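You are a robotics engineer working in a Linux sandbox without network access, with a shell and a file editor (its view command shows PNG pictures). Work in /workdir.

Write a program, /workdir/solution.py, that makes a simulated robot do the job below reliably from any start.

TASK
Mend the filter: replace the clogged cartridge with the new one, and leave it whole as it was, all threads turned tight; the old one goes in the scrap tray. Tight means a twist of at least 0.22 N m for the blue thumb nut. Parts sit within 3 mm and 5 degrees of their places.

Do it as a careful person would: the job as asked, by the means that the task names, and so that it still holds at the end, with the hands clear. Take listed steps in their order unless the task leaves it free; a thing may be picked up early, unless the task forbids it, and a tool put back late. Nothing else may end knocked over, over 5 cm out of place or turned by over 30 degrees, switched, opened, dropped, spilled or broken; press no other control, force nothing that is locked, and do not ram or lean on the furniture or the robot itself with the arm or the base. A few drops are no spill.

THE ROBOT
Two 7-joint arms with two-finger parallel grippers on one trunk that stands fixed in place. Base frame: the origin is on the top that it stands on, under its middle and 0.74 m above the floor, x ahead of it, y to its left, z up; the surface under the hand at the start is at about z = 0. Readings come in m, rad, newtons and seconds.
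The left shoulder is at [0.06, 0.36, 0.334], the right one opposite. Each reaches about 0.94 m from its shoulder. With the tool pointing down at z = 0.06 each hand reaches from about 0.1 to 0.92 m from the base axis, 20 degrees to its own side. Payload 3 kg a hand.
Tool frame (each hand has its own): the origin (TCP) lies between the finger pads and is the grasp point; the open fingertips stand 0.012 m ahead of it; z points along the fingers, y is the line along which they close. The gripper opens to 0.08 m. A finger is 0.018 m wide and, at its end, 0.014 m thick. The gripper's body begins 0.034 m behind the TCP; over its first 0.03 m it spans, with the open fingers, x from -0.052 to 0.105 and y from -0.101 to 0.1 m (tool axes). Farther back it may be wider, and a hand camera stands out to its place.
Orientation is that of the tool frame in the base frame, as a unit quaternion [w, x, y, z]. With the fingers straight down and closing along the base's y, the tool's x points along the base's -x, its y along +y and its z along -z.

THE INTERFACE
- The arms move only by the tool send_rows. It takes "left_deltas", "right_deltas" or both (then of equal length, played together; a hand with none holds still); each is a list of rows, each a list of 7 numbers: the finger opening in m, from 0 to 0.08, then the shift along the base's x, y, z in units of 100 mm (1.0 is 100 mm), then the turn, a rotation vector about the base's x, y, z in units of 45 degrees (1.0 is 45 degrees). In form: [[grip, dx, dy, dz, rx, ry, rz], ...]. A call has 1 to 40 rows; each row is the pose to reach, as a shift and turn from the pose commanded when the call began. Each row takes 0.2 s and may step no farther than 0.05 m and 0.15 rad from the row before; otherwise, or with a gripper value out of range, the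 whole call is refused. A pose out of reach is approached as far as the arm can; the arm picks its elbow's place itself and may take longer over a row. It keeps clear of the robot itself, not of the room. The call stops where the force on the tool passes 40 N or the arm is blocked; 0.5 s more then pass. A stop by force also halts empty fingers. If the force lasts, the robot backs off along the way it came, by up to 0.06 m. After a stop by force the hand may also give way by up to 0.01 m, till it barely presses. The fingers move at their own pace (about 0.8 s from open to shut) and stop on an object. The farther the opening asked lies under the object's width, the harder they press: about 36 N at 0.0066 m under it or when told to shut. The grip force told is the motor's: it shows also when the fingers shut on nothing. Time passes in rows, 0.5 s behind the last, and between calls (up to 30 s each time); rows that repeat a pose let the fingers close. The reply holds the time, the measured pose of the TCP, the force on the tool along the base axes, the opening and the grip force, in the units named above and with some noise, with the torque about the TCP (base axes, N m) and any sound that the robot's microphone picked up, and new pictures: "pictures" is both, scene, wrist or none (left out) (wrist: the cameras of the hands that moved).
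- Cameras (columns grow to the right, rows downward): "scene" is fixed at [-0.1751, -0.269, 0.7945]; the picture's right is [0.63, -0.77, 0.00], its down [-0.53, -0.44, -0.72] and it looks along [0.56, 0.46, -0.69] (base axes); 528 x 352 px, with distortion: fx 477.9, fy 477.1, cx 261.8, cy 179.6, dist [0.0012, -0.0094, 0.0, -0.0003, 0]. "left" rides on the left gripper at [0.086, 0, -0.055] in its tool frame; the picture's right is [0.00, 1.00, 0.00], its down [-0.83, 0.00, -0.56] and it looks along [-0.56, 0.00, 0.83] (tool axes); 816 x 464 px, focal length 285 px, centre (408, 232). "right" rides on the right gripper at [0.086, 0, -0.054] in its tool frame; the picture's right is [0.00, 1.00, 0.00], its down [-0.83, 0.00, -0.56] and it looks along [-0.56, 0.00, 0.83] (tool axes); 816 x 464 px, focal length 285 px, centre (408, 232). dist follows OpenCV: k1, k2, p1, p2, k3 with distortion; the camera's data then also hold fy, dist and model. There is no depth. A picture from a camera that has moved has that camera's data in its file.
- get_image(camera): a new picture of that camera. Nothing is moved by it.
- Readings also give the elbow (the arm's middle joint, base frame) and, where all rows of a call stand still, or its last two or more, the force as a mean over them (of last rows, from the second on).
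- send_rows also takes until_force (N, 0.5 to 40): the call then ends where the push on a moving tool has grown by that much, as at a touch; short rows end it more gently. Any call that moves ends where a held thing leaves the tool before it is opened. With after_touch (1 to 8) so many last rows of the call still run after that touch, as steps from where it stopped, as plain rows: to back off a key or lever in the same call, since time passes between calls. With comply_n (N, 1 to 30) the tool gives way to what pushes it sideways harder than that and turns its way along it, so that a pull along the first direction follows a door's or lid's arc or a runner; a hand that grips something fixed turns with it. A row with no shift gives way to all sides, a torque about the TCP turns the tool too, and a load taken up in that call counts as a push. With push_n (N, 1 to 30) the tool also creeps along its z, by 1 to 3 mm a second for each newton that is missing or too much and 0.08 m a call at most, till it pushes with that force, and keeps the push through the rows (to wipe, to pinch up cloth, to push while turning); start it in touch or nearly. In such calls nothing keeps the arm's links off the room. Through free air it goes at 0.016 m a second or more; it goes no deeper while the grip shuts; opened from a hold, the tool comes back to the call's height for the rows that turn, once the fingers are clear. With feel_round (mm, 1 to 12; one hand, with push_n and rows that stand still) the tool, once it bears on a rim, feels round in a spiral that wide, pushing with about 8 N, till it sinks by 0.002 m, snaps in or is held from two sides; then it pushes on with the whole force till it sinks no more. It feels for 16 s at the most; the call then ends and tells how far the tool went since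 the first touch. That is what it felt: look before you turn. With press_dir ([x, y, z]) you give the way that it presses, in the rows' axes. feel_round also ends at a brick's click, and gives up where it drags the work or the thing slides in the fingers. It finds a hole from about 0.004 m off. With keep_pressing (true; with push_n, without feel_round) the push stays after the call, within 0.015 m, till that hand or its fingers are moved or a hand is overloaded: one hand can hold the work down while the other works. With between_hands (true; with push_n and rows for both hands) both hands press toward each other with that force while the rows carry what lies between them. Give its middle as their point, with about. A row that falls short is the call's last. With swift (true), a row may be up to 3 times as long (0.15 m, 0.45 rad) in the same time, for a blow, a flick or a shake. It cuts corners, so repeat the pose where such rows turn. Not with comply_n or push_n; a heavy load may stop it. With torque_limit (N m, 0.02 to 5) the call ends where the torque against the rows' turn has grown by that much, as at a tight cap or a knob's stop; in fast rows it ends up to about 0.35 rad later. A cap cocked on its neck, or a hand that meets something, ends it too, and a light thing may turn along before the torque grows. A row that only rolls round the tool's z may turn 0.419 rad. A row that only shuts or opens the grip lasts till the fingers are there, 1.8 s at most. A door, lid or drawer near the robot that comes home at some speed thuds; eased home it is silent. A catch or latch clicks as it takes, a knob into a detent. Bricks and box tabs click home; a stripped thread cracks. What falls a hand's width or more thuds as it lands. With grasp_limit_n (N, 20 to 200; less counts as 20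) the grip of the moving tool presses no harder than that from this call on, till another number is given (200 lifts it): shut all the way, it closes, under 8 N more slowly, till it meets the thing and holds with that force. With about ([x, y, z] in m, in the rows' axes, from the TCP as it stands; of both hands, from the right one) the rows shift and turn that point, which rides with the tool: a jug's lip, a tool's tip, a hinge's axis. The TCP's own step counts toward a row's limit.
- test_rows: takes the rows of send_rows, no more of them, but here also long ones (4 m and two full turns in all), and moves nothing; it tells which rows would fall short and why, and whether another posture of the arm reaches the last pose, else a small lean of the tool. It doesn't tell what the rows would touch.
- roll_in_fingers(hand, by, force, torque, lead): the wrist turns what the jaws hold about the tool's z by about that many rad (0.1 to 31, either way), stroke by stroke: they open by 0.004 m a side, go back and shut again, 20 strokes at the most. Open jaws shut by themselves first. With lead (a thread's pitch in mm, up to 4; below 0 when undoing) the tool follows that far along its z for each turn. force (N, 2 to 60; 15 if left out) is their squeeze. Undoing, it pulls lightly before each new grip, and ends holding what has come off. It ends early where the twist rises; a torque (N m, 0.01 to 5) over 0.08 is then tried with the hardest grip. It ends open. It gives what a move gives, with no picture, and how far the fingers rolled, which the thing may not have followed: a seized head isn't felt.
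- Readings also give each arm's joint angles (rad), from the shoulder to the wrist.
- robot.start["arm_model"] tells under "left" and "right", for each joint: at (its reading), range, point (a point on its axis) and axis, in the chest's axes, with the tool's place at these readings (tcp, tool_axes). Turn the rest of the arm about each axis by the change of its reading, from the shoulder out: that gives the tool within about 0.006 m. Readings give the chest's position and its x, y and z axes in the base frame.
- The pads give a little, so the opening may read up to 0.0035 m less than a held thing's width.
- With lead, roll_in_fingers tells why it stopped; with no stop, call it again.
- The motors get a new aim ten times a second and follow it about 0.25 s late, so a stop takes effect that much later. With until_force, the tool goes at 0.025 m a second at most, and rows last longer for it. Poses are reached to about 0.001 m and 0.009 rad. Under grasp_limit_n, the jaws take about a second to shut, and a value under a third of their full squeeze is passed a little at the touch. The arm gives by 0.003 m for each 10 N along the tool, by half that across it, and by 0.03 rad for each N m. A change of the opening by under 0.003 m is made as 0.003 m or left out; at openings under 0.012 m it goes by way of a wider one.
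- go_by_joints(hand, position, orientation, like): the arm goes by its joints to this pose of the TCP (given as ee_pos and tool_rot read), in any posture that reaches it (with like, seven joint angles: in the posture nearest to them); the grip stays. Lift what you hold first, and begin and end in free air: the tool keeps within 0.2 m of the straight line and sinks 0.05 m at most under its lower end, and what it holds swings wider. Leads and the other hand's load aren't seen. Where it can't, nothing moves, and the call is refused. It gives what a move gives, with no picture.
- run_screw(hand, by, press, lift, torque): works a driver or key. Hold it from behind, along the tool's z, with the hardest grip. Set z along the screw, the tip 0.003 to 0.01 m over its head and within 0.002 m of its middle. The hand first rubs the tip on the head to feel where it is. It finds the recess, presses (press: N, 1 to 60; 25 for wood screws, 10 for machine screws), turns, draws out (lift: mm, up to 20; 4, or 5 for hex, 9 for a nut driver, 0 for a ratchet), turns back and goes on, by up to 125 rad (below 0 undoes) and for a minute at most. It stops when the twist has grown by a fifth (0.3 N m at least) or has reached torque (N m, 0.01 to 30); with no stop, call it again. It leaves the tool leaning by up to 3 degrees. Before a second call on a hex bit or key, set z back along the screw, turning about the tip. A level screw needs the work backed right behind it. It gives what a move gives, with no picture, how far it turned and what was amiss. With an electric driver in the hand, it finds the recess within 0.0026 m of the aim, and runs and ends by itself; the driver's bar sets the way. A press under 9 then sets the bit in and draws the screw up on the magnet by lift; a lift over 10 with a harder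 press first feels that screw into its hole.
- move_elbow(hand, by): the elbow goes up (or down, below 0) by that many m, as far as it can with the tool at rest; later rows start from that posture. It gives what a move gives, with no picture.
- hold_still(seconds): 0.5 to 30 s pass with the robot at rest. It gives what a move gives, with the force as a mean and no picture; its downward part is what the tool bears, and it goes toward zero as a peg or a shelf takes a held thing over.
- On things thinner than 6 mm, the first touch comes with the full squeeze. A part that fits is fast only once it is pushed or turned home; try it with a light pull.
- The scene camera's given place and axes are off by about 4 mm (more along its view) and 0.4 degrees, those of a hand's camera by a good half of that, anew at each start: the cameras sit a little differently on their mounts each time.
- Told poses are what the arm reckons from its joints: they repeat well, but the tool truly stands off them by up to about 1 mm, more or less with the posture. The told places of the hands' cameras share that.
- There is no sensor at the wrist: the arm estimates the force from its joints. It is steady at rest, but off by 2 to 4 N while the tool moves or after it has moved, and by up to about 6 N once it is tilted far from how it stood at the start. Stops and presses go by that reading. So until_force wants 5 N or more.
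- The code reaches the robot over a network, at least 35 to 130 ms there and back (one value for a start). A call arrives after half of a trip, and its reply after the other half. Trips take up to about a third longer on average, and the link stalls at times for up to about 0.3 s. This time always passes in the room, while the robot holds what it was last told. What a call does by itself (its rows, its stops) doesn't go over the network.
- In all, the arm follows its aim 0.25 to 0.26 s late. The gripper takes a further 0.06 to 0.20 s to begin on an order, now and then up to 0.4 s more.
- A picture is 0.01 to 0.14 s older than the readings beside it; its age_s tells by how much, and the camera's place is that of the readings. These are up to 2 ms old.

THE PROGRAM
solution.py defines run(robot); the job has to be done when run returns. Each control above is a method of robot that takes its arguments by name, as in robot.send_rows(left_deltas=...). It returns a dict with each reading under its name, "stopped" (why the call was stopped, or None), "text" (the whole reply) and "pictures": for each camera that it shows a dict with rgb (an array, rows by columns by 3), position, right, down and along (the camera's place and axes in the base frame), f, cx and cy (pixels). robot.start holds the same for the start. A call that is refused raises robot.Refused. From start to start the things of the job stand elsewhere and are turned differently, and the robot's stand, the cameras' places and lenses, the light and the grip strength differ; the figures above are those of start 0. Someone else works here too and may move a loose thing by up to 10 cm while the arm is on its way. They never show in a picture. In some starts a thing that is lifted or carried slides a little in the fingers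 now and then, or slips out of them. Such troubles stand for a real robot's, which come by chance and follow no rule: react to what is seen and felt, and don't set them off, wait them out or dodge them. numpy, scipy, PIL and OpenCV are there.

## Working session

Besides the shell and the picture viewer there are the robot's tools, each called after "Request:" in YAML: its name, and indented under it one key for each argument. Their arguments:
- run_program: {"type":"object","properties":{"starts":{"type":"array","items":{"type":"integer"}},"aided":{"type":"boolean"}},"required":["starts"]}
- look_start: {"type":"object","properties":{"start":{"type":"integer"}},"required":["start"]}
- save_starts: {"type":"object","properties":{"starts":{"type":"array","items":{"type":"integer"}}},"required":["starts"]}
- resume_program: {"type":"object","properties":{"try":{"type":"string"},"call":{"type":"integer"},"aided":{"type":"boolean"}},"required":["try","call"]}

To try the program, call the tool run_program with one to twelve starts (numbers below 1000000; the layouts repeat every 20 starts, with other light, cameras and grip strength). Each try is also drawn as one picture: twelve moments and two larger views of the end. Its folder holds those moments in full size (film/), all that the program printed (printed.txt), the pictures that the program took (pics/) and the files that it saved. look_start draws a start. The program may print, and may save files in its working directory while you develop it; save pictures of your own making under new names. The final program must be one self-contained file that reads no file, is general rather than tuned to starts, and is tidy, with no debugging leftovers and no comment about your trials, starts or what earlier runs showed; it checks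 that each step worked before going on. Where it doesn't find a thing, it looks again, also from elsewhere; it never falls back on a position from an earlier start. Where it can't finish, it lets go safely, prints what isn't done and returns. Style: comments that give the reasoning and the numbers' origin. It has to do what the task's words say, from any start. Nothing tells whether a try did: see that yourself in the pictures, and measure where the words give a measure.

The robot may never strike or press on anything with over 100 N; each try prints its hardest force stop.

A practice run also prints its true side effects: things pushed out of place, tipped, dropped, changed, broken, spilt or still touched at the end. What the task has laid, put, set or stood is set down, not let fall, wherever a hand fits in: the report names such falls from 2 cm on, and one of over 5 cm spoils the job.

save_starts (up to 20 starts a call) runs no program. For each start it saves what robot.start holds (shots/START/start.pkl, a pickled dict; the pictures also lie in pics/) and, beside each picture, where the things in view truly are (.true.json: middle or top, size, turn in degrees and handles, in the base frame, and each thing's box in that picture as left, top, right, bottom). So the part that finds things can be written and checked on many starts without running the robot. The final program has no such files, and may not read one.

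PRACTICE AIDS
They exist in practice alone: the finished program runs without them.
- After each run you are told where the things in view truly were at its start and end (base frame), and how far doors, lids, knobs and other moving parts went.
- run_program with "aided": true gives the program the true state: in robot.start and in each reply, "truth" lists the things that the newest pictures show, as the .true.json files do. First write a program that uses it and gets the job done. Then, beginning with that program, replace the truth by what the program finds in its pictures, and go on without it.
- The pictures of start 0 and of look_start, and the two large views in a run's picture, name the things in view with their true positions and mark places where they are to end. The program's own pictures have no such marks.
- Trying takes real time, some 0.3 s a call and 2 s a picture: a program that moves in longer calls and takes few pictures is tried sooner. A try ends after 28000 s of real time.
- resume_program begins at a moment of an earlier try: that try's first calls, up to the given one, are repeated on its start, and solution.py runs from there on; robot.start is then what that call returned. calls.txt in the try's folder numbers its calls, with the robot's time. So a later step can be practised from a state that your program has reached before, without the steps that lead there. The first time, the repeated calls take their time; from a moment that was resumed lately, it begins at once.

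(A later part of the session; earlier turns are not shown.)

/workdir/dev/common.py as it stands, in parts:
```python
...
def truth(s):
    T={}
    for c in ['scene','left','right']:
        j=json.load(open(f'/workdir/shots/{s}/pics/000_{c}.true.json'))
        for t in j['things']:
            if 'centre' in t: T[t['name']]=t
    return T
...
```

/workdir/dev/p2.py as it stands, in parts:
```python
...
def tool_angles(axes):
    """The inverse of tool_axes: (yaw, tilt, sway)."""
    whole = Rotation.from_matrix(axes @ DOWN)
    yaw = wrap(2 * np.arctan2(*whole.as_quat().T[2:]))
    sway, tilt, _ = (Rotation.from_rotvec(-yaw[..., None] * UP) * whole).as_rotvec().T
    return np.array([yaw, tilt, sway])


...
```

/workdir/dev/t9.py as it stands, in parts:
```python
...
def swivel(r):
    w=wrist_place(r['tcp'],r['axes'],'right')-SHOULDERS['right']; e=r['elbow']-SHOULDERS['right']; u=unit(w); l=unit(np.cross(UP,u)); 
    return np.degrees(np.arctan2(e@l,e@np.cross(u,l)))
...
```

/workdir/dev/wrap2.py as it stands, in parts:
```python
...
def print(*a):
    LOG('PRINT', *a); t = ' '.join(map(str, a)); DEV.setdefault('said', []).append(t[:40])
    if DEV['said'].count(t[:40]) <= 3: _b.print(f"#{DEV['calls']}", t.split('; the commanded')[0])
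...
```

View /workdir/start0/pics/000_scene.png

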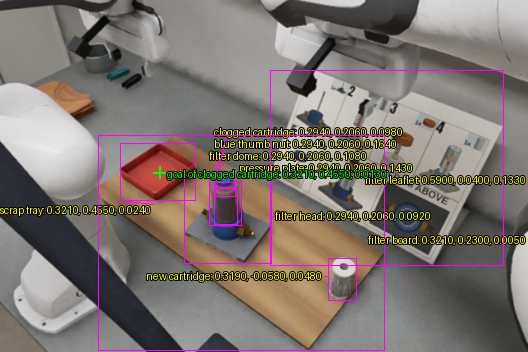

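```bash
cd /workdir; cat dev/vt.py; cat dev/t1.py; cat dev/t3.py; cat dev/t4.py; python - <<'E'
import sys; sys.path.insert(0,'dev')
from common import *
for s in range(20):
    T=truth(s)
    print(s,*[f"{k[-5:]} {T[k]['centre'][:2]} {T[k].get('yaw')}" for k in ('filter board','filter head','new cartridge','scrap tray','filter leaflet') if k in T])
E
```

```text
import sys,time; sys.path.insert(0,'/workdir/dev')
from common import *
exec(open('/workdir/dev/p1.py').read()+open('/workdir/dev/p2.py').read()+open('/workdir/dev/p3.py').read())
PARTS=dict(nut=NUT,dome=DOME,plate=PLATE,old=OLD,new=NEW)
BYNAME={p.name:p for p in PARTS.values()}; SHORT={p.name:k for k,p in PARTS.items()}
def tool(s):
    r=s['r']; return np.array(r['right_ee_pos']),Rotation.from_quat(np.roll(r['right_tool_rot'],-1)).as_matrix()
def mkview(s,mount=None):
    j=s.get('job')
    if mount is None: mount=j['mount'] if j else np.zeros(6)
    return View(s['pic'],tool(s)[0],s['r']['right_gripper_width']+(.005 if j and j['held'] else 0),mount)
def draw(v,models,box=None,k=3):
    im=cv2.resize(v.picture['rgb'],None,fx=k,fy=k,interpolation=cv2.INTER_CUBIC); allp=[]
    for i,(P,T,W) in enumerate(models):
        uv=v.pixels(P)[W]; allp.append(uv)
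        for p in uv:
            ok=v.free[v.cells(p)]
            cv2.circle(im,tuple(int(q) for q in ((p+.5)*k-.5)*16),14,[(0,255,0),(255,0,0),(255,255,0)][i%3] if ok else (255,0,255),-1,cv2.LINE_AA,4)
    if box is None:
        a=np.vstack(allp); lo=np.maximum(a.min(0)-12,0).astype(int); hi=(a.max(0)+12).astype(int); box=(*lo,*hi)
    return im[box[1]*k:box[3]*k,box[0]*k:box[2]*k]
def place(t,off=0): 
    return np.r_[t['centre'][:2],(np.radians(t['yaw']+off)+np.pi/2)%np.pi-np.pi/2]
def allshots(pat,runs='014'):
    for f in sorted(glob.glob(f'/workdir/runs/{runs}{"" if "start" in runs else "*"}/shot_{pat}.pkl')):
        yield dict(pickle.load(open(f,'rb')),name=f.split('/')[-2]+'/'+os.path.basename(f)[5:8])
def shot(run,n):
    f=glob.glob(f'/workdir/runs/{run}/shot_{n:03d}_*.pkl')[0]; return dict(pickle.load(open(f,'rb')),name=f'{run}/{n}')
import sys,time; sys.path.insert(0,'dev')
from vt import *
class FR:
    def __init__(s): s.start=start(0)
for s in range(20):
    T=truth(s); J=Job(FR()); b=J.bench; t=T['scrap tray']; b.tray=place(t,90)
    b.board=np.r_[b.tray[:2]-.225*plan_axes(b.tray[2])[1][:2],b.tray[2]]; b.move_head(place(T['filter head'],90)); b.poses[NEW]=np.r_[T['new cartridge']['centre'],UP]
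    t0=time.time(); out=[]
    a=lambda p:'%d/%d'%tuple(np.round(np.degrees(tool_angles(p.axes))[:2]))
    f=lambda p:None if p is None else '(%.2f,%.2f %s)'%(*p.tcp[:2],a(p))
    for part in (NUT,DOME,PLATE,OLD):
        if part is NUT: hold=np.r_[0,0,NUT.height/2-NUT.depth,-UP]; g=None
        else: g,hold=J.choose_grasp(part,[J.can_set_down(part,UPRIGHT,part is OLD)])
        b.take(part); J.hand.part,J.hand.hold=part,hold
        spot = PLATE in b.stack and placement(b, PLATE, np.r_[0, 0, PLATE.height / 2, -UP])
        p,_=J.choose_spot([footprint(spot)] if part is DOME and spot else ()); b.poses[part]=b.resting(part,in_base(hold,*p)); out.append((a(g) if g else '')+f(p))
    out.append('|')
    for part in (NEW,PLATE,DOME,NUT):
        g,hold=J.choose_grasp(part,[fits_over_rod]); b.take(part); J.hand.part,J.hand.hold=part,hold
        room = b.room(*J.hand.carrying(np.r_[b.head[:2],part.seat],YAWS), gape(part), b.obstacles(at_rod=True))
        k=np.argmax(np.minimum(room, AMPLE_ROOM) - .004 * np.abs(YAWS))
        out.append(f'{a(g)}>{np.degrees(YAWS[k]):.0f}[{room[k]*1000:.0f}]'); b.stack.append(part); b.move_head(b.head)
    print(s,np.round(b.head[:2],2),*out,round(time.time()-t0,1),flush=True)
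# random landing poses for the planner (development only)
import sys,time; sys.path.insert(0,'dev')
from t2 import *
from scipy.spatial import cKDTree
def solid(b,part):
    """2D points that a landed part can't overlap."""
    P=[rectangle_outline(b.head,BASE_HALF,0,40)[0],rectangle_outline(b.tray,TRAY_HALF,0,40)[0]]
    P+=[hull(p,q) for p,q in b.poses.items() if p is not part and p not in b.stack]
    P+=[post(s,.1,.02) for s in SHOULDERS.values()]
    ly=b.board[1]-.23
    P+=[np.column_stack([np.full(80,b.board[0]+.178),np.linspace(ly-.21,ly+.21,80),np.zeros(80)])]
    return np.vstack(P)[:,:2]
def overlaps(b,part,pose,S):
    if within(pose,b.head,BASE_HALF) or within(pose,b.tray,TRAY_HALF): return True
    d=S-pose[:2]
    if abs(pose[5])>.9: return np.hypot(*d.T).min()<part.radius
    a=pose[3:5]; n=np.array([-a[1],a[0]])
    return ((abs(d@a)<part.height/2)&(abs(d@n)<part.radius)).any()
def sample(J,part,src,rng):
    b=J.bench; S=solid(b,part)
    while True:
        xy=src(rng)+rng.normal(0,.05,2); a=rng.uniform(0,2*np.pi)
        flat=part.height<.05
        pose=np.r_[xy,0,0,0,1] if flat else np.r_[xy,0,np.cos(a),np.sin(a),0]
        if overlaps(b,part,pose,S): continue
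        n=np.array([-np.sin(a),np.cos(a)])
        for _ in range(int(rng.exponential(.02 if flat else .05)/.002)):
            q=pose.copy(); q[:2]+=.002*n
            if overlaps(b,part,q,S): break
            pose=q
        if pose[0]<b.board[0]+.17: return b.resting(part,pose)
if __name__=='__main__':
    rng=np.random.default_rng(0); cases=[]
    for s in range(20):
        J=bench_at(s,4); b=J.bench
        for part in (NEW,OLD,DOME,PLATE,NUT):
            home=b.poses[part].copy(); keep=dict(b.poses)
            src=lambda r:home[:2]+(b.head[:2]-home[:2])*np.clip(r.uniform(-.5,1.5),0,1)
            for k in range(10):
                pose=sample(J,part,src,rng)
                cases.append(dict(s=s,part=part.name,pose=pose,board=b.board,tray=b.tray,head=b.head,poses={p.name:v for p,v in keep.items()}))
    pickle.dump(cases,open('dev/cases.pkl','wb')); print(len(cases))
import sys,time; sys.path.insert(0,'dev')
from t2 import *
cases=pickle.load(open('dev/cases.pkl','rb'))
def setup(c):
    J=Job(FR0); b=J.bench; b.stack=[]; b.board,b.tray,b.head=c['board'],c['tray'],c['head']
    b.poses={BYNAME[n]:v for n,v in c['poses'].items()}; part=BYNAME[c['part']]; b.poses[part]=c['pose']
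    return J,b,part
FR0=FR()
def where(b,part):
    p=b.poses[part]; H=hull(part,p)
    d=lambda P:np.linalg.norm(H[:,None,:2]-P[:,:2],axis=2).min()
    if d(rectangle_outline(b.tray,TRAY_HALF,0,40)[0])<.022: return 'tray'
    if np.hypot(*(p-np.r_[b.head[:2],0,0,0,0])[:2])<.14: return 'head'
    if H[:,0].max()>b.board[0]+.1: return 'back'
    r=np.hypot(*(p[:2]-SHOULDERS['right'][:2]))
    return 'near' if r<.3 else 'far' if r>.68 else 'other'
if __name__=='__main__':
    from collections import Counter
    C=Counter(); N=Counter(); t0=time.time()
    for c in cases:
        J,b,part=setup(c); N[part.name]+=1
        if not grasps(b,part,b.obstacles(b.loose_parts())): C[part.name,where(b,part)]+=1
    print(N,time.time()-t0); print(*sorted(C.items()),sep='\n')
0 board [0.321, 0.23] -90.0  head [0.294, 0.206] -81.0 ridge [0.319, -0.058] 34.0  tray [0.321, 0.455] -90.0 aflet [0.59, 0.04] -90.0
1 board [0.366, 0.055] -88.0  head [0.399, 0.076] -120.0 ridge [0.354, -0.197] -169.0  tray [0.357, 0.28] -88.0 aflet [0.64, -0.159] -88.0
2 board [0.367, -0.004] -87.0  head [0.333, -0.076] -103.0 ridge [0.354, -0.244] -145.0  tray [0.356, 0.22] -87.0
3 board [0.358, 0.172] -93.0  head [0.406, 0.194] -79.0 ridge [0.413, -0.06] -137.0  tray [0.368, 0.396] -93.0 aflet [0.634, -0.134] -94.0
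4 board [0.356, 0.046] -90.0  head [0.306, 0.066] -76.0 ridge [0.355, -0.173] 36.0  tray [0.357, 0.271] -90.0 aflet [0.63, -0.227] -87.0
5  head [0.373, 0.018] -142.0 ridge [0.436, -0.273] 25.0  tray [0.371, 0.201] -91.0 aflet [0.634, -0.275] -92.0
6 board [0.359, -0.012] -88.0  head [0.392, 0.002] -84.0 ridge [0.403, -0.266] -70.0  tray [0.35, 0.213] -88.0 aflet [0.624, -0.252] -90.0
7  head [0.344, 0.009] -41.0 ridge [0.347, -0.294] 115.0  tray [0.371, 0.205] -90.0 aflet [0.645, -0.205] -89.0
8 board [0.366, 0.051] -87.0  head [0.374, 0.021] -96.0 ridge [0.36, -0.195] 18.0  tray [0.353, 0.275] -87.0 aflet [0.636, -0.18] -90.0
9 board [0.373, 0.06] -87.0  head [0.32, 0.072] -78.0 ridge [0.39, -0.228] -117.0  tray [0.362, 0.285] -87.0 aflet [0.636, -0.18] -90.0
10 board [0.374, 0.041] -90.0  head [0.326, 0.05] -92.0 ridge [0.341, -0.168] 109.0  tray [0.373, 0.266] -90.0 aflet [0.633, -0.173] -92.0
11 board [0.371, -0.02] -90.0  head [0.31, 0.011] -91.0 ridge [0.41, -0.292] 112.0  tray [0.371, 0.205] -90.0 aflet [0.628, -0.289] -93.0
12  head [0.38, -0.084] -85.0 ridge [0.44, -0.275] 111.0  tray [0.359, 0.188] -87.0 aflet [0.638, -0.297] -89.0
13 board [0.367, -0.048] -86.0  head [0.334, -0.111] -103.0 ridge [0.472, -0.257] 12.0  tray [0.351, 0.177] -86.0 aflet [0.64, -0.267] -91.0
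14  head [0.353, -0.024] -108.0 ridge [0.398, -0.231] -171.0  tray [0.374, 0.219] -88.0 aflet [0.648, -0.279] -90.0
15  head [0.35, -0.059] -134.0 ridge [0.427, -0.24] 39.0  tray [0.359, 0.222] -91.0 aflet [0.64, -0.196] -88.0
16 board [0.321, 0.18] -90.0  head [0.355, 0.144] -118.0 ridge [0.287, -0.03] 51.0  tray [0.321, 0.405] -90.0 aflet [0.577, -0.081] -91.0
17 board [0.352, 0.075] -89.0  head [0.403, 0.072] -82.0 ridge [0.345, -0.221] -74.0  tray [0.348, 0.3] -89.0 aflet [0.614, -0.176] -91.0
18 board [0.359, 0.058] -92.0  head [0.361, 0.082] -113.0 ridge [0.342, -0.232] 165.0  tray [0.368, 0.282] -92.0 aflet [0.635, -0.176] -94.0
19 board [0.364, 0.055] -89.0  head [0.332, 0.005] -109.0 ridge [0.444, -0.199] 137.0  tray [0.361, 0.28] -89.0 aflet [0.644, -0.184] -91.0
```

```bash
cd /workdir; cat dev/t5.py; cat dev/t6.py; cat dev/t7.py; cat dev/t10.py; cat dev/t11.py
```

```text
import sys,time; sys.path.insert(0,'dev')
from t4 import *
from collections import Counter
def any_grasp(bench,part,obstacles,skews=(0,),alongs=(1,),margin=.022,least=LEAST_ROOM):
    pose=bench.poses[part]; spin,lean=grid(YAWS,TILTS).T
    stands=abs(pose[5])>.9
    for skew in (0,) if stands else np.radians(skews):
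      op=2*part.radius/np.cos(skew)+.02*abs(np.tan(skew))+margin
      if op>OPEN:
          op=OPEN
          if op<2*part.radius/np.cos(skew)+.02*abs(np.tan(skew))+.005: continue
      for sg in (1,-1):
        axis=sg*Rotation.from_rotvec(skew*UP).apply(pose[3:])
        across = unit(np.cross(axis, [1., 0, 0] if abs(axis[2]) > .9 else UP))
        A = np.column_stack([np.cross(across, axis), across, axis]) @ tool_axes(spin, lean)
        usable = A[:, 2, 2] < -np.cos(MOST_TILT)
        for k in alongs:
            along = part.height / 2 - grip_depth(part, lean) if axis[2]>.9 else k*max(0, part.height / 2 - END_GRIP) + 0 * lean
            tcp, axes = (pose[:3] + along[:, None] * sg*pose[3:])[usable], A[usable]
            tips = tcp[:, 2] + lowest(hand_corners(op)[:8], axes)
            tcp[:, 2] += np.clip(hull(part, pose)[:, 2].min() + .0015 - tips, 0, .005)
            if (bench.room(tcp, axes, op, obstacles)>least).any(): return True
    return False
if __name__=='__main__':
  bad=[]
  for c in cases:
    J,b,part=setup(c)
    if not grasps(b,part,b.obstacles(b.loose_parts())): bad.append(c)
  pickle.dump(bad,open('dev/bad.pkl','wb'))
  for name,kw in (('tight',dict(margin=.008)),('tight+mid',dict(margin=.008,alongs=(1,.5,0))),('skew',dict(skews=(0,20,-20,40,-40),alongs=(1,0))),('all',dict(margin=.008,skews=(0,20,-20,40,-40),alongs=(1,0))),('all end only',dict(margin=.008,skews=(0,20,-20,40,-40),alongs=(1,))),('all+1.3',dict(margin=.008,skews=(0,20,-20,40,-40),alongs=(1.3,1,0),least=.001))):
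    C=Counter()
    for c in bad:
        J,b,part=setup(c)
        if not any_grasp(b,part,b.obstacles(b.loose_parts()),**kw): C[SHORT[part.name]+' '+where(b,part)]+=1
    print(name,sum(C.values()),'of',len(bad),sorted(C.items()),flush=True)
import sys,time; sys.path.insert(0,'dev')
from t5 import *
from t3 import solid, overlaps
bad=pickle.load(open('dev/bad.pkl','rb'))
A=tool_axes(*grid(YAWS,np.radians(np.arange(-60,61,15))).T)
TIP=hand_corners(0)[:8]
def pushes(b,part,roll,high):
    pose=b.poses[part]; S=solid(b,part); obstacles=b.obstacles(b.loose_parts()); H=hull(part,pose)
    a=np.arctan2(pose[4],pose[3]); flat=abs(pose[5])>.9
    for way in plan_axes(a+(np.arange(12)*np.pi/6 if flat else np.arange(4)*np.pi/2 if roll else np.arange(2)*np.pi))[0]:
        back=((H-pose[:3])@way).min()
        for lift in (.002,part.radius*1.4) if high and not flat else (.002,):
            tcp=pose[:3]+(back-.003-(A@TIP[[1,3,5,7]].T*way[:,None]).sum(1).max(1))[:,None]*way
            tcp[:,2]=H[:,2].min()+lift-lowest(TIP,A)
            ok=b.room(tcp,A,0,np.vstack([obstacles]))>.002
            # the hand also has to miss the part itself
            ok&=b.room(tcp,A,0,H)>.001
            for d in np.arange(.02,.141,.02):
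                q=pose.copy(); q[:2]+=d*way[:2]
                if overlaps(b,part._replace(radius=part.radius-.004,height=part.height-.004),q,S): break
                ok&=b.room(tcp+d*way,A,0,obstacles)>.002
                if not ok.any(): break
                yield b.resting(part,q)
if __name__=='__main__':
  for name,pk,kw in (('push axial',(0,0),{}),('push axial high',(0,1),{}),('push+roll high',(1,1),{}),('push+roll high+all',(1,1),dict(margin=.008,skews=(0,20,-20,40,-40),alongs=(1,0)))):
    C=Counter(); t0=time.time()
    for c in bad:
        J,b,part=setup(c); O=b.obstacles(b.loose_parts())
        if any_grasp(b,part,O,**kw): continue
        for q in list(pushes(b,part,*pk)):
            b.poses[part]=q
            if any_grasp(b,part,O,**kw): break
        else:
            b.poses[part]=c['pose']; C[SHORT[part.name]+' '+where(b,part)]+=1
    print(name,sum(C.values()),'of',len(bad),sorted(C.items()),round(time.time()-t0),flush=True)
import sys,time; sys.path.insert(0,'dev')
import vt, t5, t6
from t6 import *
def shape(back):
    def hand_boxes(opening):
        half = opening / 2
        return np.array([[(-.009, -half - .016, -.012), (.009, half + .016, .012)],
                     [(-.012, -half - .032, -.034), (.012, half + .032, -.012)],
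                     [(-back, -.101, -.105), (back, .101, -.034)],
                     [(0, -.02, -.105), (.105, .02, -.034)],
                     [(-.075, -.1, -.26), (.075, .1, -.105)]])
    return hand_boxes
ALL=dict(margin=.008,skews=(0,20,-20,40,-40),alongs=(1,0))
def trial(name,pk,kw):
    C=Counter(); t0=time.time(); left=[]
    for c in bad:
        J,b,part=setup(c); O=b.obstacles(b.loose_parts())
        if any_grasp(b,part,O,**kw): continue
        for q in list(pushes(b,part,*pk)) if pk else ():
            b.poses[part]=q
            if any_grasp(b,part,O,**kw): break
        else:
            b.poses[part]=c['pose']; C[SHORT[part.name]+' '+where(b,part)]+=1; left.append(c)
    print(name,sum(C.values()),'of',len(bad),sorted(C.items()),round(time.time()-t0),flush=True)
    return left
if __name__=='__main__':
  for back in (.052,.035):
    vt.hand_boxes=shape(back)
    trial(f'{back} plain',None,{}); trial(f'{back} all',None,ALL); trial(f'{back} push',(1,1),{}); trial(f'{back} push+all',(1,1),ALL)
  vt.reachable=lambda tcp,axes,side:np.ones(len(tcp),bool)
  trial('no reach limit all',None,ALL)
import sys; sys.path.insert(0,'dev')
from t9 import *
from collections import defaultdict
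D=defaultdict(list)
for r in R: D[r['run']].append(r)
for k,v in D.items():
    if k[:3] in ('020','023'): print(k,' '.join('%d'%swivel(r) for r in v))
for k in ('020_start40','020_start53'):
    print(k)
    for r in D[k][:24]: print('  ',r['call'],r['who'][:28],r['tcp'].round(2),np.degrees(tool_angles(r['axes'])).round()[:2],'sw %d'%swivel(r),r['elbow'].round(2),r['q'].round(2))
import sys; sys.path.insert(0,'dev')
from t9 import *
seen=0
for i,r in enumerate(R):
    if r['elbow'][1]<-.5 and (R[i-1]['elbow'][1]>=-.5):
        print(r['run'])
        for r in R[i-2:i+2]: print('   ',r['call'],r['who'][:28],r['tcp'].round(2),np.degrees(tool_angles(r['axes'])).round()[:2],'sw %d'%swivel(r),r['elbow'].round(2),r['q'].round(1))
```

```bash
cd /workdir; for r in runs/01[46]_* runs/020_* ; do n=$(grep -c -i "left the tool\|fingers are empty" $r/log.txt 2>/dev/null); [ "$n" != 0 ] && { echo == $r; grep -i "left the tool" $r/log.txt | cut -c1-330; }; done; grep -H "Setback" runs/022_*/printed.txt | cut -c1-200
```

```text
== runs/014_start0
  #230 t=319/932 r go<lower<set_down<take_stock p=[222.8, 75.6, 211.2] F=[1.7, -1.9, 1.0] Tz=-0.21 w=0.0 q4=2.57 q7=1.08 stopped in row 4 (right hand): the held thing left the tool || head=[0.22, 0.07, 0.092] tilt 0 yaw 29.0 new=[0.323, -0.055, 0.048] tilt 0 yaw 34.0 plate=[0.219, 0.07, 0.143] tilt 0 yaw 52.0 dome=[0.221, 0.07, 
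PRINT Setback: stopped in row 4 (right hand): the held thing left the tool; the commanded pose is now the measured one.
== runs/014_start3
  #235 t=333/953 r go<lower<set_down<leave p=[295.6, 164.5, 214.5] F=[-0.9, -0.3, 0.1] Tz=-0.14 w=0.0 q4=2.16 q7=1.46 stopped in row 3 (right hand): the held thing left the tool || head=[0.294, 0.164, 0.092] tilt 0 yaw 32.0 plate=[0.293, 0.164, 0.143] tilt 0 yaw 6.0 dome=[0.294, 0.164, 0.108] tilt 0 yaw 33.0 nut=[0.294, 0.164, 0
PRINT The hand could not get clear: stopped in row 3 (right hand): the held thing left the tool; the commanded pose is now the measured one.
== runs/014_start5
  #168 t=238/639 r go<rise<set_down<take_stock p=[338.9, -166.5, 215.2] F=[0.9, 1.1, 1.6] Tz=0.21 w=0.0 q4=2.87 q7=0.33 stopped in row 3 (right hand): the held thing left the tool
PRINT Setback: stopped in row 3 (right hand): the held thing left the tool; the commanded pose is now the measured one.
  #303 t=447/925 r go<rise<lift<pick p=[269.7, 24.2, 87.9] F=[1.2, 1.5, 0.3] Tz=0.0 w=0.0 q4=2.59 q7=1.63 stopped in row 3 (right hand): the held thing left the tool || plate=[0.271, 0.023, 0.015] tilt 0 yaw -84.0
PRINT Setback: stopped in row 3 (right hand): the held thing left the tool; the commanded pose is now the measured one.
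== runs/014_start9
  #71 t=145/284 r go<lower<set_down<take_off p=[283.5, -85.2, 99.6] F=[-1.9, -0.4, -0.9] Tz=0.02 w=0.0128 q4=2.87 q7=0.33 stopped in row 21 (right hand): the held thing left the tool || nut=[0.336, -0.096, 0.018] tilt 178 yaw -144.0
PRINT Setback: stopped in row 21 (right hand): the held thing left the tool; the commanded pose is now the measured one.
  #138 t=244/423 r go<rise<lift<pick p=[318.8, 75.8, 219.2] F=[-1.3, 0.4, 0.7] Tz=0.08 w=0.0013 q4=2.34 q7=1.07 stopped in row 4 (right hand): the held thing left the tool || old=[0.32, 0.073, 0.098] tilt 0 yaw -78.0
PRINT Setback: stopped in row 4 (right hand): the held thing left the tool; the commanded pose is now the measured one.
  #471 t=825/1149 r go<rise<lift<pick p=[361.2, 288.7, 187.7] F=[-0.5, 0.6, 0.5] Tz=0.04 w=0.0109 q4=1.44 q7=0.72 stopped in row 5 (right hand): the held thing left the tool || old=[0.364, 0.306, 0.052] tilt 0 yaw -92.0
PRINT Setback: stopped in row 5 (right hand): the held thing left the tool; the commanded pose is now the measured one.
  #496 t=865/1190 r go<rise<lift<pick p=[363.1, 307.7, 214.2] F=[-2.1, -0.9, -1.5] Tz=0.01 w=0.0138 q4=1.31 q7=0.79 stopped in row 6 (right hand): the held thing left the tool || old=[0.383, 0.309, 0.041] tilt 79 yaw -114.0 tray=[0.364, 0.287, 0.024] tilt 0 yaw -88.0
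PRINT Setback: stopped in row 6 (right hand): the held thing left the tool; the commanded pose is now the measured one.
== runs/016_start10
  #112 t=202/350 r go<travel<set_down<take_off p=[414.3, 32.4, 202.0] F=[-0.1, 1.6, 0.2] Tz=0.17 w=0.0 q4=2.27 q7=-1.46 heard: thud stopped in row 7 (right hand): the held thing left the tool || plate=[0.414, 0.036, 0.015] tilt 0 yaw -2.0
== runs/016_start16
  #71 t=136/245 r go<travel<set_down<take_off p=[224.5, 129.9, 202.7] F=[1.0, 0.1, -0.3] Tz=-0.03 w=0.0 q4=2.32 q7=1.54 heard: thud stopped in row 20 (right hand): the held thing left the tool || nut=[0.224, 0.13, 0.018] tilt 6 yaw -129.0
== runs/016_start5
  #152 t=264/425 r go<rise<rise_clear<pick p=[436.6, -273.4, 235.7] F=[-0.8, -0.1, 0.8] Tz=0.12 w=0.0 q4=2.29 q7=0.33 heard: thud stopped in row 8 (right hand): the held thing left the tool || new=[0.479, -0.273, 0.029] tilt 91 yaw 88.0
  #247 t=431/653 r go<rise<rise_clear<pick p=[384.3, -217.6, 184.2] F=[1.1, 1.5, 0.5] Tz=0.27 w=0.005 q4=2.70 q7=0.67 stopped in row 5 (right hand): the held thing left the tool || new=[0.38, -0.213, 0.048] tilt 180 yaw 44.0
  #329 t=553/829 r go<rise<rise_clear<pick p=[447.2, -134.6, 174.9] F=[1.4, 2.4, -0.3] Tz=0.16 w=0.0053 q4=2.57 q7=0.50 stopped in row 4 (right hand): the held thing left the tool || dome=[0.448, -0.134, 0.059] tilt 4 yaw -147.0
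== runs/016_start9
  #196 t=345/544 r go<rise<rise_clear<pick p=[436.8, -30.7, 179.1] F=[-0.8, 0.4, -0.5] Tz=0.06 w=0.0 q4=2.38 q7=0.33 stopped in row 4 (right hand): the held thing left the tool || dome=[0.438, -0.03, 0.058] tilt 0 yaw -110.0
== runs/020_start42
  #154 t=283/454 r go<rise<rise_clear<pick p=[354.4, -244.1, 225.8] F=[1.0, -1.2, -0.8] Tz=-0.06 w=0.0 q4=2.51 q7=0.27 heard: thud stopped in row 7 (right hand): the held thing left the tool || new=[0.354, -0.244, 0.048] tilt 0 yaw -130.0
== runs/020_start44
  #94 t=175/317 r touch_down<set_down<take_off p=[440.7, 141.1, 206.4] F=[-2.4, 0.3, 1.9] Tz=0.01 w=0.0152 q4=1.89 q7=0.67 heard: thud stopped in row 14 (right hand): the held thing left the tool || dome=[0.441, 0.141, 0.058] tilt 0 yaw -67.0
  #144 t=252/401 r go<rise<rise_clear<pick p=[306.2, 66.2, 209.7] F=[-1.1, -0.4, 1.6] Tz=-0.08 w=0.0 q4=2.10 q7=0.65 stopped in row 4 (right hand): the held thing left the tool || old=[0.306, 0.066, 0.098] tilt 0 yaw -77.0
== runs/020_start57
  #172 t=300/463 r go<rise<rise_clear<pick p=[294.9, -46.5, 199.9] F=[-2.2, -0.5, -0.9] Tz=-0.17 w=0.0 q4=2.73 q7=0.92 heard: thud stopped in row 9 (right hand): the held thing left the tool || plate=[0.296, -0.048, 0.015] tilt 0 yaw -63.0
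runs/022_start101/printed.txt:Setback: the fingers are empty.
runs/022_start102/printed.txt:Setback: the pressure plate is no longer where it was.
runs/022_start107/printed.txt:Setback: the fingers are empty.
runs/022_start107/printed.txt:Setback: the fingers are empty.
runs/022_start111/printed.txt:Setback: the pressure plate is no longer where it was.
```

```bash
cd /workdir; time timeout 550 python dev/t7.py
```

```text
0.052 plain 139 of 159 [('dome back', 12), ('dome head', 4), ('dome tray', 3), ('new back', 9), ('new head', 4), ('new near', 7), ('new other', 2), ('nut head', 5), ('nut near', 1), ('nut other', 1), ('old back', 11), ('old far', 8), ('old head', 18), ('old near', 1), ('old other', 6), ('old tray', 42), ('plate back', 1), ('plate head', 2), ('plate other', 2)] 1
0.052 all 74 of 159 [('dome back', 8), ('dome head', 2), ('new back', 9), ('new head', 2), ('new near', 1), ('new other', 1), ('nut head', 4), ('nut near', 1), ('old back', 9), ('old far', 7), ('old head', 8), ('old other', 3), ('old tray', 15), ('plate back', 1), ('plate head', 1), ('plate other', 2)] 4
0.052 push 56 of 159 [('dome back', 3), ('new back', 1), ('new head', 2), ('new near', 1), ('new other', 1), ('nut head', 3), ('nut near', 1), ('old back', 7), ('old far', 7), ('old head', 7), ('old other', 2), ('old tray', 19), ('plate head', 1), ('plate other', 1)] 23
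0.052 push+all 36 of 159 [('dome back', 2), ('new back', 1), ('new head', 2), ('new other', 1), ('nut head', 3), ('nut near', 1), ('old back', 6), ('old far', 7), ('old head', 4), ('old tray', 7), ('plate head', 1), ('plate other', 1)] 19
0.035 plain 123 of 159 [('dome back', 9), ('dome head', 2), ('dome tray', 3), ('new back', 9), ('new head', 3), ('new near', 5), ('new other', 2), ('nut head', 4), ('nut other', 1), ('old back', 10), ('old far', 7), ('old head', 14), ('old near', 1), ('old other', 6), ('old tray', 42), ('plate back', 1), ('plate head', 2), ('plate other', 2)] 1
0.035 all 60 of 159 [('dome back', 7), ('new back', 5), ('new head', 2), ('new other', 1), ('nut head', 4), ('old back', 6), ('old far', 7), ('old head', 8), ('old other', 2), ('old tray', 14), ('plate back', 1), ('plate head', 1), ('plate other', 2)] 3
0.035 push 47 of 159 [('dome back', 3), ('new back', 1), ('new head', 2), ('new near', 1), ('new other', 1), ('nut head', 3), ('old back', 4), ('old far', 7), ('old head', 6), ('old other', 1), ('old tray', 17), ('plate head', 1)] 22
0.035 push+all 25 of 159 [('dome back', 2), ('new head', 1), ('new other', 1), ('nut head', 3), ('old back', 4), ('old far', 6), ('old head', 4), ('old tray', 3), ('plate head', 1)] 17
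no reach limit all 38 of 159 [('dome back', 7), ('new back', 5), ('new head', 1), ('new other', 1), ('nut head', 2), ('old back', 2), ('old far', 1), ('old head', 6), ('old other', 2), ('old tray', 8), ('plate back', 1), ('plate other', 2)] 3
real	1m31.630s
user	1m31.167s
sys	0m0.636s
```

```bash
cd /workdir; cat dev/x_resume.py; cat dev/t8.py | head -30; python - <<'E'
import sys; sys.path.insert(0,'dev')
from t9 import *
from collections import defaultdict
D=defaultdict(list)
for r in R: D[r['run']].append(r)
for k,v in sorted(D.items()):
    s=int(k.split('start')[1])%20; T=truth(s); by=T['scrap tray']['centre'][1]-.225
    r=min(v,key=lambda r:r['elbow'][1])
    if k[:3]>='016': print(k,s,'board %.2f'%by,'elbow',r['elbow'].round(2),'gap %.2f'%(r['elbow'][1]-(by-.642)),r['who'][:30],r['tcp'].round(2),np.degrees(tool_angles(r['axes'])).round()[:2],'sw %d'%swivel(r))
E
```

```text
# ---- resume helper (development only) ----
_STATES = {145: [OLD, PLATE, DOME], 235: [NEW, PLATE]}
_init3 = Job.__init__
def _init4(self, robot):
    _init3(self, robot)
    stack = _STATES[min(_STATES, key=lambda t: abs(t - robot.start['t']))]
    self.bench.stack = list(stack)
    self.sound = sum(a is b for a, b in zip(stack, WHOLE)) if stack[:1] == [NEW] else 0
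    self.missing = {p: None for p in (NEW, OLD, PLATE, NUT, DOME) if p not in stack}
Job.__init__ = _init4
import sys; sys.path.insert(0,'dev')
from vt import *
R=[]
for f in sorted(glob.glob('/workdir/runs/0[12][0-9]_*/shot_*.pkl')):
    run=f.split('/')[-2]
    if run[:3]<'014': continue
    s=pickle.load(open(f,'rb')); r=s['r']
    R.append(dict(run=run,call=s.get('call',0),tcp=np.array(r['right_ee_pos']),axes=tool(s)[1],q=np.array(r['right_joint angles']),elbow=np.array(r['right_elbow']),who=os.path.basename(f)[9:-4]))
pickle.dump(R,open('dev/postures.pkl','wb')); print(len(R))
016_start10 10 board 0.04 elbow [ 0.03 -0.43  0.65] gap 0.17 look_at-confirm-search [ 0.34 -0.17  0.21] [86. -0.] sw -7
016_start16 16 board 0.18 elbow [ 0.08 -0.37  0.66] gap 0.09 look_at-confirm-search [ 0.29 -0.03  0.21] [107.   0.] sw -3
016_start3 3 board 0.17 elbow [ 0.11 -0.32  0.66] gap 0.15 look_at-confirm-search [ 0.42 -0.06  0.21] [-6.  0.] sw 0
016_start31 11 board -0.02 elbow [ 0.03 -0.42  0.65] gap 0.25 look_at-confirm-search [ 0.41 -0.29  0.21] [62.  0.] sw -8
016_start34 14 board -0.01 elbow [-0.02 -0.4   0.65] gap 0.25 look_at-pick-put_on [ 0.32 -0.18  0.21] [-0. -0.] sw 2
016_start35 15 board -0.00 elbow [-0.02 -0.38  0.65] gap 0.27 look_at-lookouts-search [ 0.35 -0.1   0.32] [-5. -0.] sw 6
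016_start37 17 board 0.07 elbow [ 0.04 -0.52  0.62] gap 0.05 look_at-confirm-search [ 0.35 -0.22  0.21] [77.  0.] sw -24
016_start38 18 board 0.06 elbow [ 0.01 -0.46  0.64] gap 0.12 look_at-confirm-search [ 0.35 -0.23  0.21] [75. -0.] sw -13
016_start39 19 board 0.06 elbow [ 0.13 -0.6   0.54] gap -0.02 look_at-look_over-take_stock [ 0.34 -0.2   0.21] [-0.  0.] sw -48
016_start5 5 board -0.02 elbow [ 0.25 -0.48  0.57] gap 0.19 pick-bring_within_grip-put_on [ 0.38 -0.28  0.03] [-30.  37.] sw -24
016_start7 7 board -0.02 elbow [-0.01 -0.44  0.64] gap 0.22 look_at-confirm-search [ 0.37 -0.29  0.21] [64.  0.] sw -11
016_start9 9 board 0.06 elbow [ 0.11 -0.53  0.61] gap 0.05 check_hold-set_down-take_off [ 0.31 -0.16  0.2 ] [-30.   0.] sw -30
017_start10 10 board 0.04 elbow [ 0.02 -0.38  0.66] gap 0.22 check_hold-set_down-bring_with [ 0.38 -0.09  0.28] [ 90. -60.] sw 0
018_start9 9 board 0.06 elbow [ 0.05 -0.41  0.66] gap 0.17 look_at-confirm-search [ 0.36 -0.16  0.21] [85.  0.] sw -6
019_start9 9 board 0.06 elbow [ 0.   -0.41  0.65] gap 0.17 look_at-pick-put_on [ 0.31 -0.16  0.21] [-30.   0.] sw 0
020_start40 0 board 0.23 elbow [ 0.07 -0.37  0.66] gap 0.04 look_at-confirm-search [ 0.32 -0.06  0.21] [101.  -0.] sw -2
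020_start41 1 board 0.06 elbow [ 0.04 -0.46  0.64] gap 0.12 look_at-confirm-search [ 0.35 -0.2   0.21] [81.  0.] sw -14
020_start42 2 board -0.01 elbow [ 0.03 -0.5   0.63] gap 0.15 look_at-confirm-search [ 0.36 -0.24  0.21] [73. -0.] sw -21
020_start44 4 board 0.05 elbow [ 0.05 -0.44  0.65] gap 0.16 look_at-confirm-search [ 0.35 -0.17  0.21] [84.  0.] sw -10
020_start46 6 board -0.01 elbow [ 0.33 -0.46  0.49] gap 0.20 reach_nut-screw_down-finish [0.39 0.   0.18] [-81.  -0.] sw -61
020_start48 8 board 0.05 elbow [ 0.06 -0.48  0.64] gap 0.12 look_at-confirm-search [ 0.36 -0.2   0.21] [80. -0.] sw -18
020_start51 11 board -0.02 elbow [ 0.03 -0.44  0.65] gap 0.22 look_at-confirm-search [ 0.41 -0.3   0.21] [62. -0.] sw -12
020_start52 12 board -0.04 elbow [ 0.06 -0.39  0.66] gap 0.29 look_at-confirm-search [ 0.44 -0.27  0.21] [64.  0.] sw -5
020_start53 13 board -0.05 elbow [ 0.   -0.42  0.65] gap 0.27 look_at-calibrate-survey [ 0.33 -0.11  0.3 ] [134.   0.] sw -1
020_start54 14 board -0.01 elbow [ 0.04 -0.41  0.66] gap 0.24 look_at-confirm-search [ 0.4  -0.23  0.21] [72. -0.] sw -7
020_start55 15 board -0.00 elbow [ 0.06 -0.38  0.66] gap 0.26 look_at-confirm-search [ 0.43 -0.24  0.21] [70. -0.] sw -3
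020_start57 17 board 0.07 elbow [ 0.01 -0.45  0.64] gap 0.12 look_at-confirm-search [ 0.35 -0.22  0.21] [77. -0.] sw -10
021_start60 0 board 0.23 elbow [ 0.07 -0.37  0.66] gap 0.04 look_at-confirm-search [ 0.32 -0.06  0.21] [101.   0.] sw -2
021_start61 1 board 0.06 elbow [ 0.2  -0.51  0.59] gap 0.07 look_at-look_over-set_down [ 0.33 -0.09  0.21] [ 0. -0.] sw -40
021_start62 2 board -0.01 elbow [-0.   -0.43  0.65] gap 0.22 look_at-confirm-search [ 0.36 -0.25  0.21] [73.  0.] sw -7
021_start63 3 board 0.17 elbow [ 0.11 -0.32  0.66] gap 0.15 look_at-confirm-search [ 0.41 -0.06  0.21] [92.  0.] sw 0
021_start65 5 board -0.02 elbow [ 0.07 -0.45  0.65] gap 0.22 look_at-confirm-search [ 0.44 -0.27  0.21] [65. -0.] sw -16
021_start67 7 board -0.02 elbow [ 0.09 -0.68  0.4 ] gap -0.02 look_at-look_over-take_stock [ 0.37 -0.29  0.21] [0. 0.] sw -75
021_start69 9 board 0.06 elbow [ 0.04 -0.43  0.65] gap 0.15 look_at-confirm-search [ 0.39 -0.23  0.21] [73. -0.] sw -10
021_start70 10 board 0.04 elbow [ 0.06 -0.47  0.64] gap 0.13 look_at-confirm-search [ 0.34 -0.17  0.21] [86. -0.] sw -16
021_start73 13 board -0.05 elbow [ 0.01 -0.62  0.52] gap 0.07 look_at-confirm-search [ 0.38 -0.34  0.21] [-176.    0.] sw -51
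021_start76 16 board 0.18 elbow [ 0.24 -0.51  0.56] gap -0.05 look_at-pick-put_on [ 0.36 -0.08  0.21] [105.  -0.] sw -48
021_start78 18 board 0.06 elbow [ 0.04 -0.52  0.62] gap 0.06 look_at-confirm-search [ 0.35 -0.23  0.21] [76. -0.] sw -25
021_start79 19 board 0.06 elbow [ 0.19 -0.57  0.54] gap 0.01 look_at-confirm-search [ 0.41 -0.17  0.21] [79.  0.] sw -51
023_start107 7 board -0.02 elbow [-0.01 -0.44  0.64] gap 0.22 look_at-confirm-search [ 0.37 -0.29  0.21] [64. -0.] sw -11
023_start111 11 board -0.02 elbow [ 0.03 -0.44  0.65] gap 0.23 look_at-confirm-search [ 0.41 -0.29  0.21] [62.  0.] sw -12
```

```bash
cd /workdir; cat dev/x_shape.py; cat runs/029_start3/printed.txt | head -60; tail -12 runs/029_start3/log.txt | cut -c1-330
```

```text
def run(robot):
    spy = _Spy(robot); job = Job(spy); arm = job.arm; S = DEV['state']
    arm.rise(.32); job.park_helper()
    def tell(t):
        e = np.array(S['right_elbow']) - SHOULDERS['right']; l = plan_axes(bearing(arm.tcp))[1]
        _b.print(t, 't', S['t'], arm.tcp.round(4), 'aside %.3f' % (e @ l), np.round(S['right_joint angles'], 1))
    for p, yaw in (((.3, .3, .26), 0), ((.3, .3, .26), 2.), ((.4, .1, .26), -.5), ((.35, -.1, .26), 1.)):
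        arm.go(np.array(p), tool_axes(yaw), rest=1); tell('went')
        r = spy.move_elbow(hand='right', by=.3); arm.read(r); tell('elbow')
        _b.print('   ', [l for l in r['text'].split('\n') if not l.startswith(('left', 'right_', 'chest', 't:'))])
        arm.go(arm.aim); tell('still')
    P = lambda z: np.array([.35, -.29, z])
    arm.go(P(.25), tool_axes(0.)); arm.jaws(.004)
    for yaw, tilt, sway in ((0, 45, 0), (0, 55, 0), (0, 65, 0), (0, 72, 0), (80, 0, 35), (160, -30, 0), (160, -45, 0)):
        ax = tool_axes(*np.radians([yaw, tilt, sway]))
        if abs(wrap(tool_angles(arm.axes)[0] - np.radians(yaw))) > 1:
            arm.go(P(.2), tool_axes(tool_angles(arm.axes)[0])); arm.go(P(.2), tool_axes(np.radians(yaw)))
        arm.go(P(.2), ax); arm.go(P(.08))
        t = arm.move(P(0), step=.003, until_force=6)
        low = lambda Q: round(-1000 * lowest(np.array(Q), arm.axes), 1)
        _b.print(yaw, tilt, sway, t, 'tcp', round(arm.tcp[2] * 1000, 1), 'pads', low(hand_corners(.004)[:8]), 'body52', low(grid([-.052, .105], [-.101, .101], [-.034])), 'body35', low(grid([-.035, .035], [-.101, .101], [-.034])), 'wrist', wrist_place(arm.tcp, arm.axes, 'right').round(3), S['right_elbow'])
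        arm.rise(.2)
went t 9.2 [0.2997 0.3    0.2601] aside -0.029 [ 1.   0.6  0.3  1.5 -0.2  1.1  1.3]
elbow t 10.0 [0.2999 0.2997 0.2602] aside -0.029 [ 1.   0.6  0.3  1.5 -0.2  1.1  1.3]
    ['right hand out of reach, approached as far as the arm can: row 1']
still t 10.8 [0.2999 0.2997 0.2601] aside -0.029 [ 1.   0.6  0.3  1.5 -0.2  1.1  1.3]
went t 15.2 [0.3    0.2998 0.2603] aside -0.064 [ 0.8  0.6  0.6  1.5 -0.4  1.2 -0.6]
elbow t 16.3 [0.2998 0.2999 0.26  ] aside -0.042 [ 0.9  0.6  0.4  1.5 -0.2  1.1 -0.6]
    ['right hand out of reach, approached as far as the arm can: row 1']
still t 17.1 [0.3    0.2998 0.26  ] aside -0.042 [ 0.9  0.6  0.4  1.5 -0.2  1.1 -0.6]
went t 22.1 [0.4    0.0999 0.2602] aside -0.003 [ 0.9  0.2  0.1  2.1 -0.   0.9  1.4]
elbow t 23.0 [0.3999 0.1    0.2601] aside -0.003 [ 0.9  0.2  0.1  2.1 -0.   0.9  1.4]
    ['right hand out of reach, approached as far as the arm can: row 1']
still t 23.7 [0.3999 0.1    0.2601] aside -0.003 [ 0.9  0.2  0.1  2.1 -0.   0.9  1.4]
went t 27.1 [ 0.35   -0.1002  0.2599] aside -0.017 [ 0.9 -0.4 -0.1  2.7 -0.1  0.8 -0.2]
elbow t 28.0 [ 0.3501 -0.1001  0.2598] aside -0.017 [ 0.9 -0.4 -0.1  2.7 -0.1  0.8 -0.2]
    ['right hand out of reach, approached as far as the arm can: row 1']
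still t 28.8 [ 0.3501 -0.1001  0.2598] aside -0.017 [ 0.9 -0.4 -0.1  2.7 -0.1  0.8 -0.2]
0 45 0 True tcp 15.1 pads 14.9 body52 12.6 body35 0.7 wrist [ 0.435 -0.304  0.223] [0.2631, -0.2799, 0.5771]
0 55 0 True tcp 16.6 pads 14.3 body52 23.1 body35 9.2 wrist [ 0.47  -0.304  0.207] [0.2849, -0.274, 0.5542]
0 65 0 True tcp 56.4 pads 13.3 body52 32.8 body35 17.4 wrist [ 0.501 -0.306  0.223] [0.2871, -0.2771, 0.553]
0 72 0 True tcp 63.8 pads 12.3 body52 38.9 body35 22.8 wrist [ 0.51  -0.307  0.21 ] [0.297, -0.2749, 0.5419]
80 0 35 True tcp 23.9 pads 20.0 body52 28.7 body35 28.6 wrist [ 0.392 -0.323  0.243] [0.2219, -0.2451, 0.5929]
Traceback (most recent call last):
  File "solution.py", line 1568, in run
    arm.go(P(.2), tool_axes(tool_angles(arm.axes)[0])); arm.go(P(.2), tool_axes(np.radians(yaw)))
                                                        ~~~~~~^^^^^^^^^^^^^^^^^^^^^^^^^^^^^^^^^^^
  File "solution.py", line 471, in go
    if self.move(tcp, axes, **options):
       ~~~~~~~~~^^^^^^^^^^^^^^^^^^^^^^
  File "solution.py", line 465, in move
    if self.send(start + (tcp - start) * part - self.aim, turns, **options):
       ~~~~~~~~~^^^^^^^^^^^^^^^^^^^^^^^^^^^^^^^^^^^^^^^^^^^^^^^^^^^^^^^^^^^
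  File "solution.py", line 446, in send
    raise Blocked(stop)
<run_path>.Blocked: stopped in row 5 (right hand): the arm was blocked (forearm on something outside); the commanded pose is now the measured one
  #31 t=60/40 r go p=[350.8, -289.5, 200.3] F=[-0.3, 3.4, -1.3] Tz=0.24 w=0.0042 q4=2.21 q7=0.01 q3=-0.3 ey=-0.31
  #32 t=61/41 r go p=[350.3, -290.1, 79.5] F=[-0.3, 2.3, -1.0] Tz=0.26 w=0.0042 q4=2.16 q7=-0.07 q3=-0.3 ey=-0.28
  #33 t=65/44 r  p=[339.7, -289.8, 63.8] F=[0.0, 2.7, -0.8] Tz=0.2 w=0.0042 q4=2.19 q7=-0.07 q3=-0.3 ey=-0.27 the right wrist leant on something, up to 44 N hardest press of base, trunk or arm so far: 44 N stopped in row 10 (right hand): the arm was blocked (hand on something outside)
  #34 t=66/45 r go<rise p=[339.2, -289.8, 200.0] F=[0.4, 2.9, -0.9] Tz=0.16 w=0.0042 q4=2.25 q7=0.02 q3=-0.3 ey=-0.31 hardest press of base, trunk or arm so far: 44 N
  #35 t=69/47 r go p=[350.1, -290.4, 200.5] F=[-0.3, -0.5, -0.6] Tz=-0.03 w=0.0042 q4=3.00 q7=0.35 q3=-0.2 ey=-0.42 hardest press of base, trunk or arm so far: 44 N
  #36 t=72/49 r go p=[350.3, -290.0, 199.7] F=[-0.8, -1.0, 0.6] Tz=0.02 w=0.0042 q4=2.99 q7=-0.87 q3=-0.5 ey=-0.47 hardest press of base, trunk or arm so far: 44 N
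  #37 t=74/50 r go p=[350.2, -289.4, 200.6] F=[0.8, 1.1, 0.0] Tz=0.06 w=0.0042 q4=2.62 q7=-1.23 q3=-0.8 ey=-0.41 hardest press of base, trunk or arm so far: 44 N
  #38 t=75/51 r go p=[350.0, -289.8, 79.8] F=[0.2, 1.6, 0.4] Tz=-0.11 w=0.0042 q4=2.63 q7=-1.58 q3=-0.8 ey=-0.29 hardest press of base, trunk or arm so far: 44 N
  #39 t=80/54 r  p=[350.6, -289.8, 23.9] F=[1.0, 2.0, 0.0] Tz=0.18 w=0.0042 q4=2.58 q7=-1.73 q3=-0.6 ey=-0.25 hardest press of base, trunk or arm so far: 44 N stopped in row 21 (right hand): the force on the tool passed its limit at 46 N (the readings are from after the stop)
  #40 t=82/55 r go<rise p=[349.7, -290.4, 200.7] F=[0.8, 2.3, 0.5] Tz=-0.03 w=0.0042 q4=2.63 q7=-1.21 q3=-0.8 ey=-0.42 hardest press of base, trunk or arm so far: 44 N
  #41 t=83/56 r go p=[349.8, -289.5, 201.1] F=[0.2, -0.3, 0.5] Tz=-0.11 w=0.0042 q4=2.99 q7=-0.85 q3=-0.5 ey=-0.47 hardest press of base, trunk or arm so far: 44 N
  #42 t=85/58 r go p=[350.0, -291.5, 200.0] F=[-0.9, -0.2, 0.7] Tz=-0.04 w=0.0042 q4=2.98 q7=-1.23 q3=-0.5 ey=-0.47 the right forearm leant on something, up to 63 N hardest press of base, trunk or arm so far: 47 N stopped in row 5 (right hand): the arm was blocked (forearm on something outside)
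```

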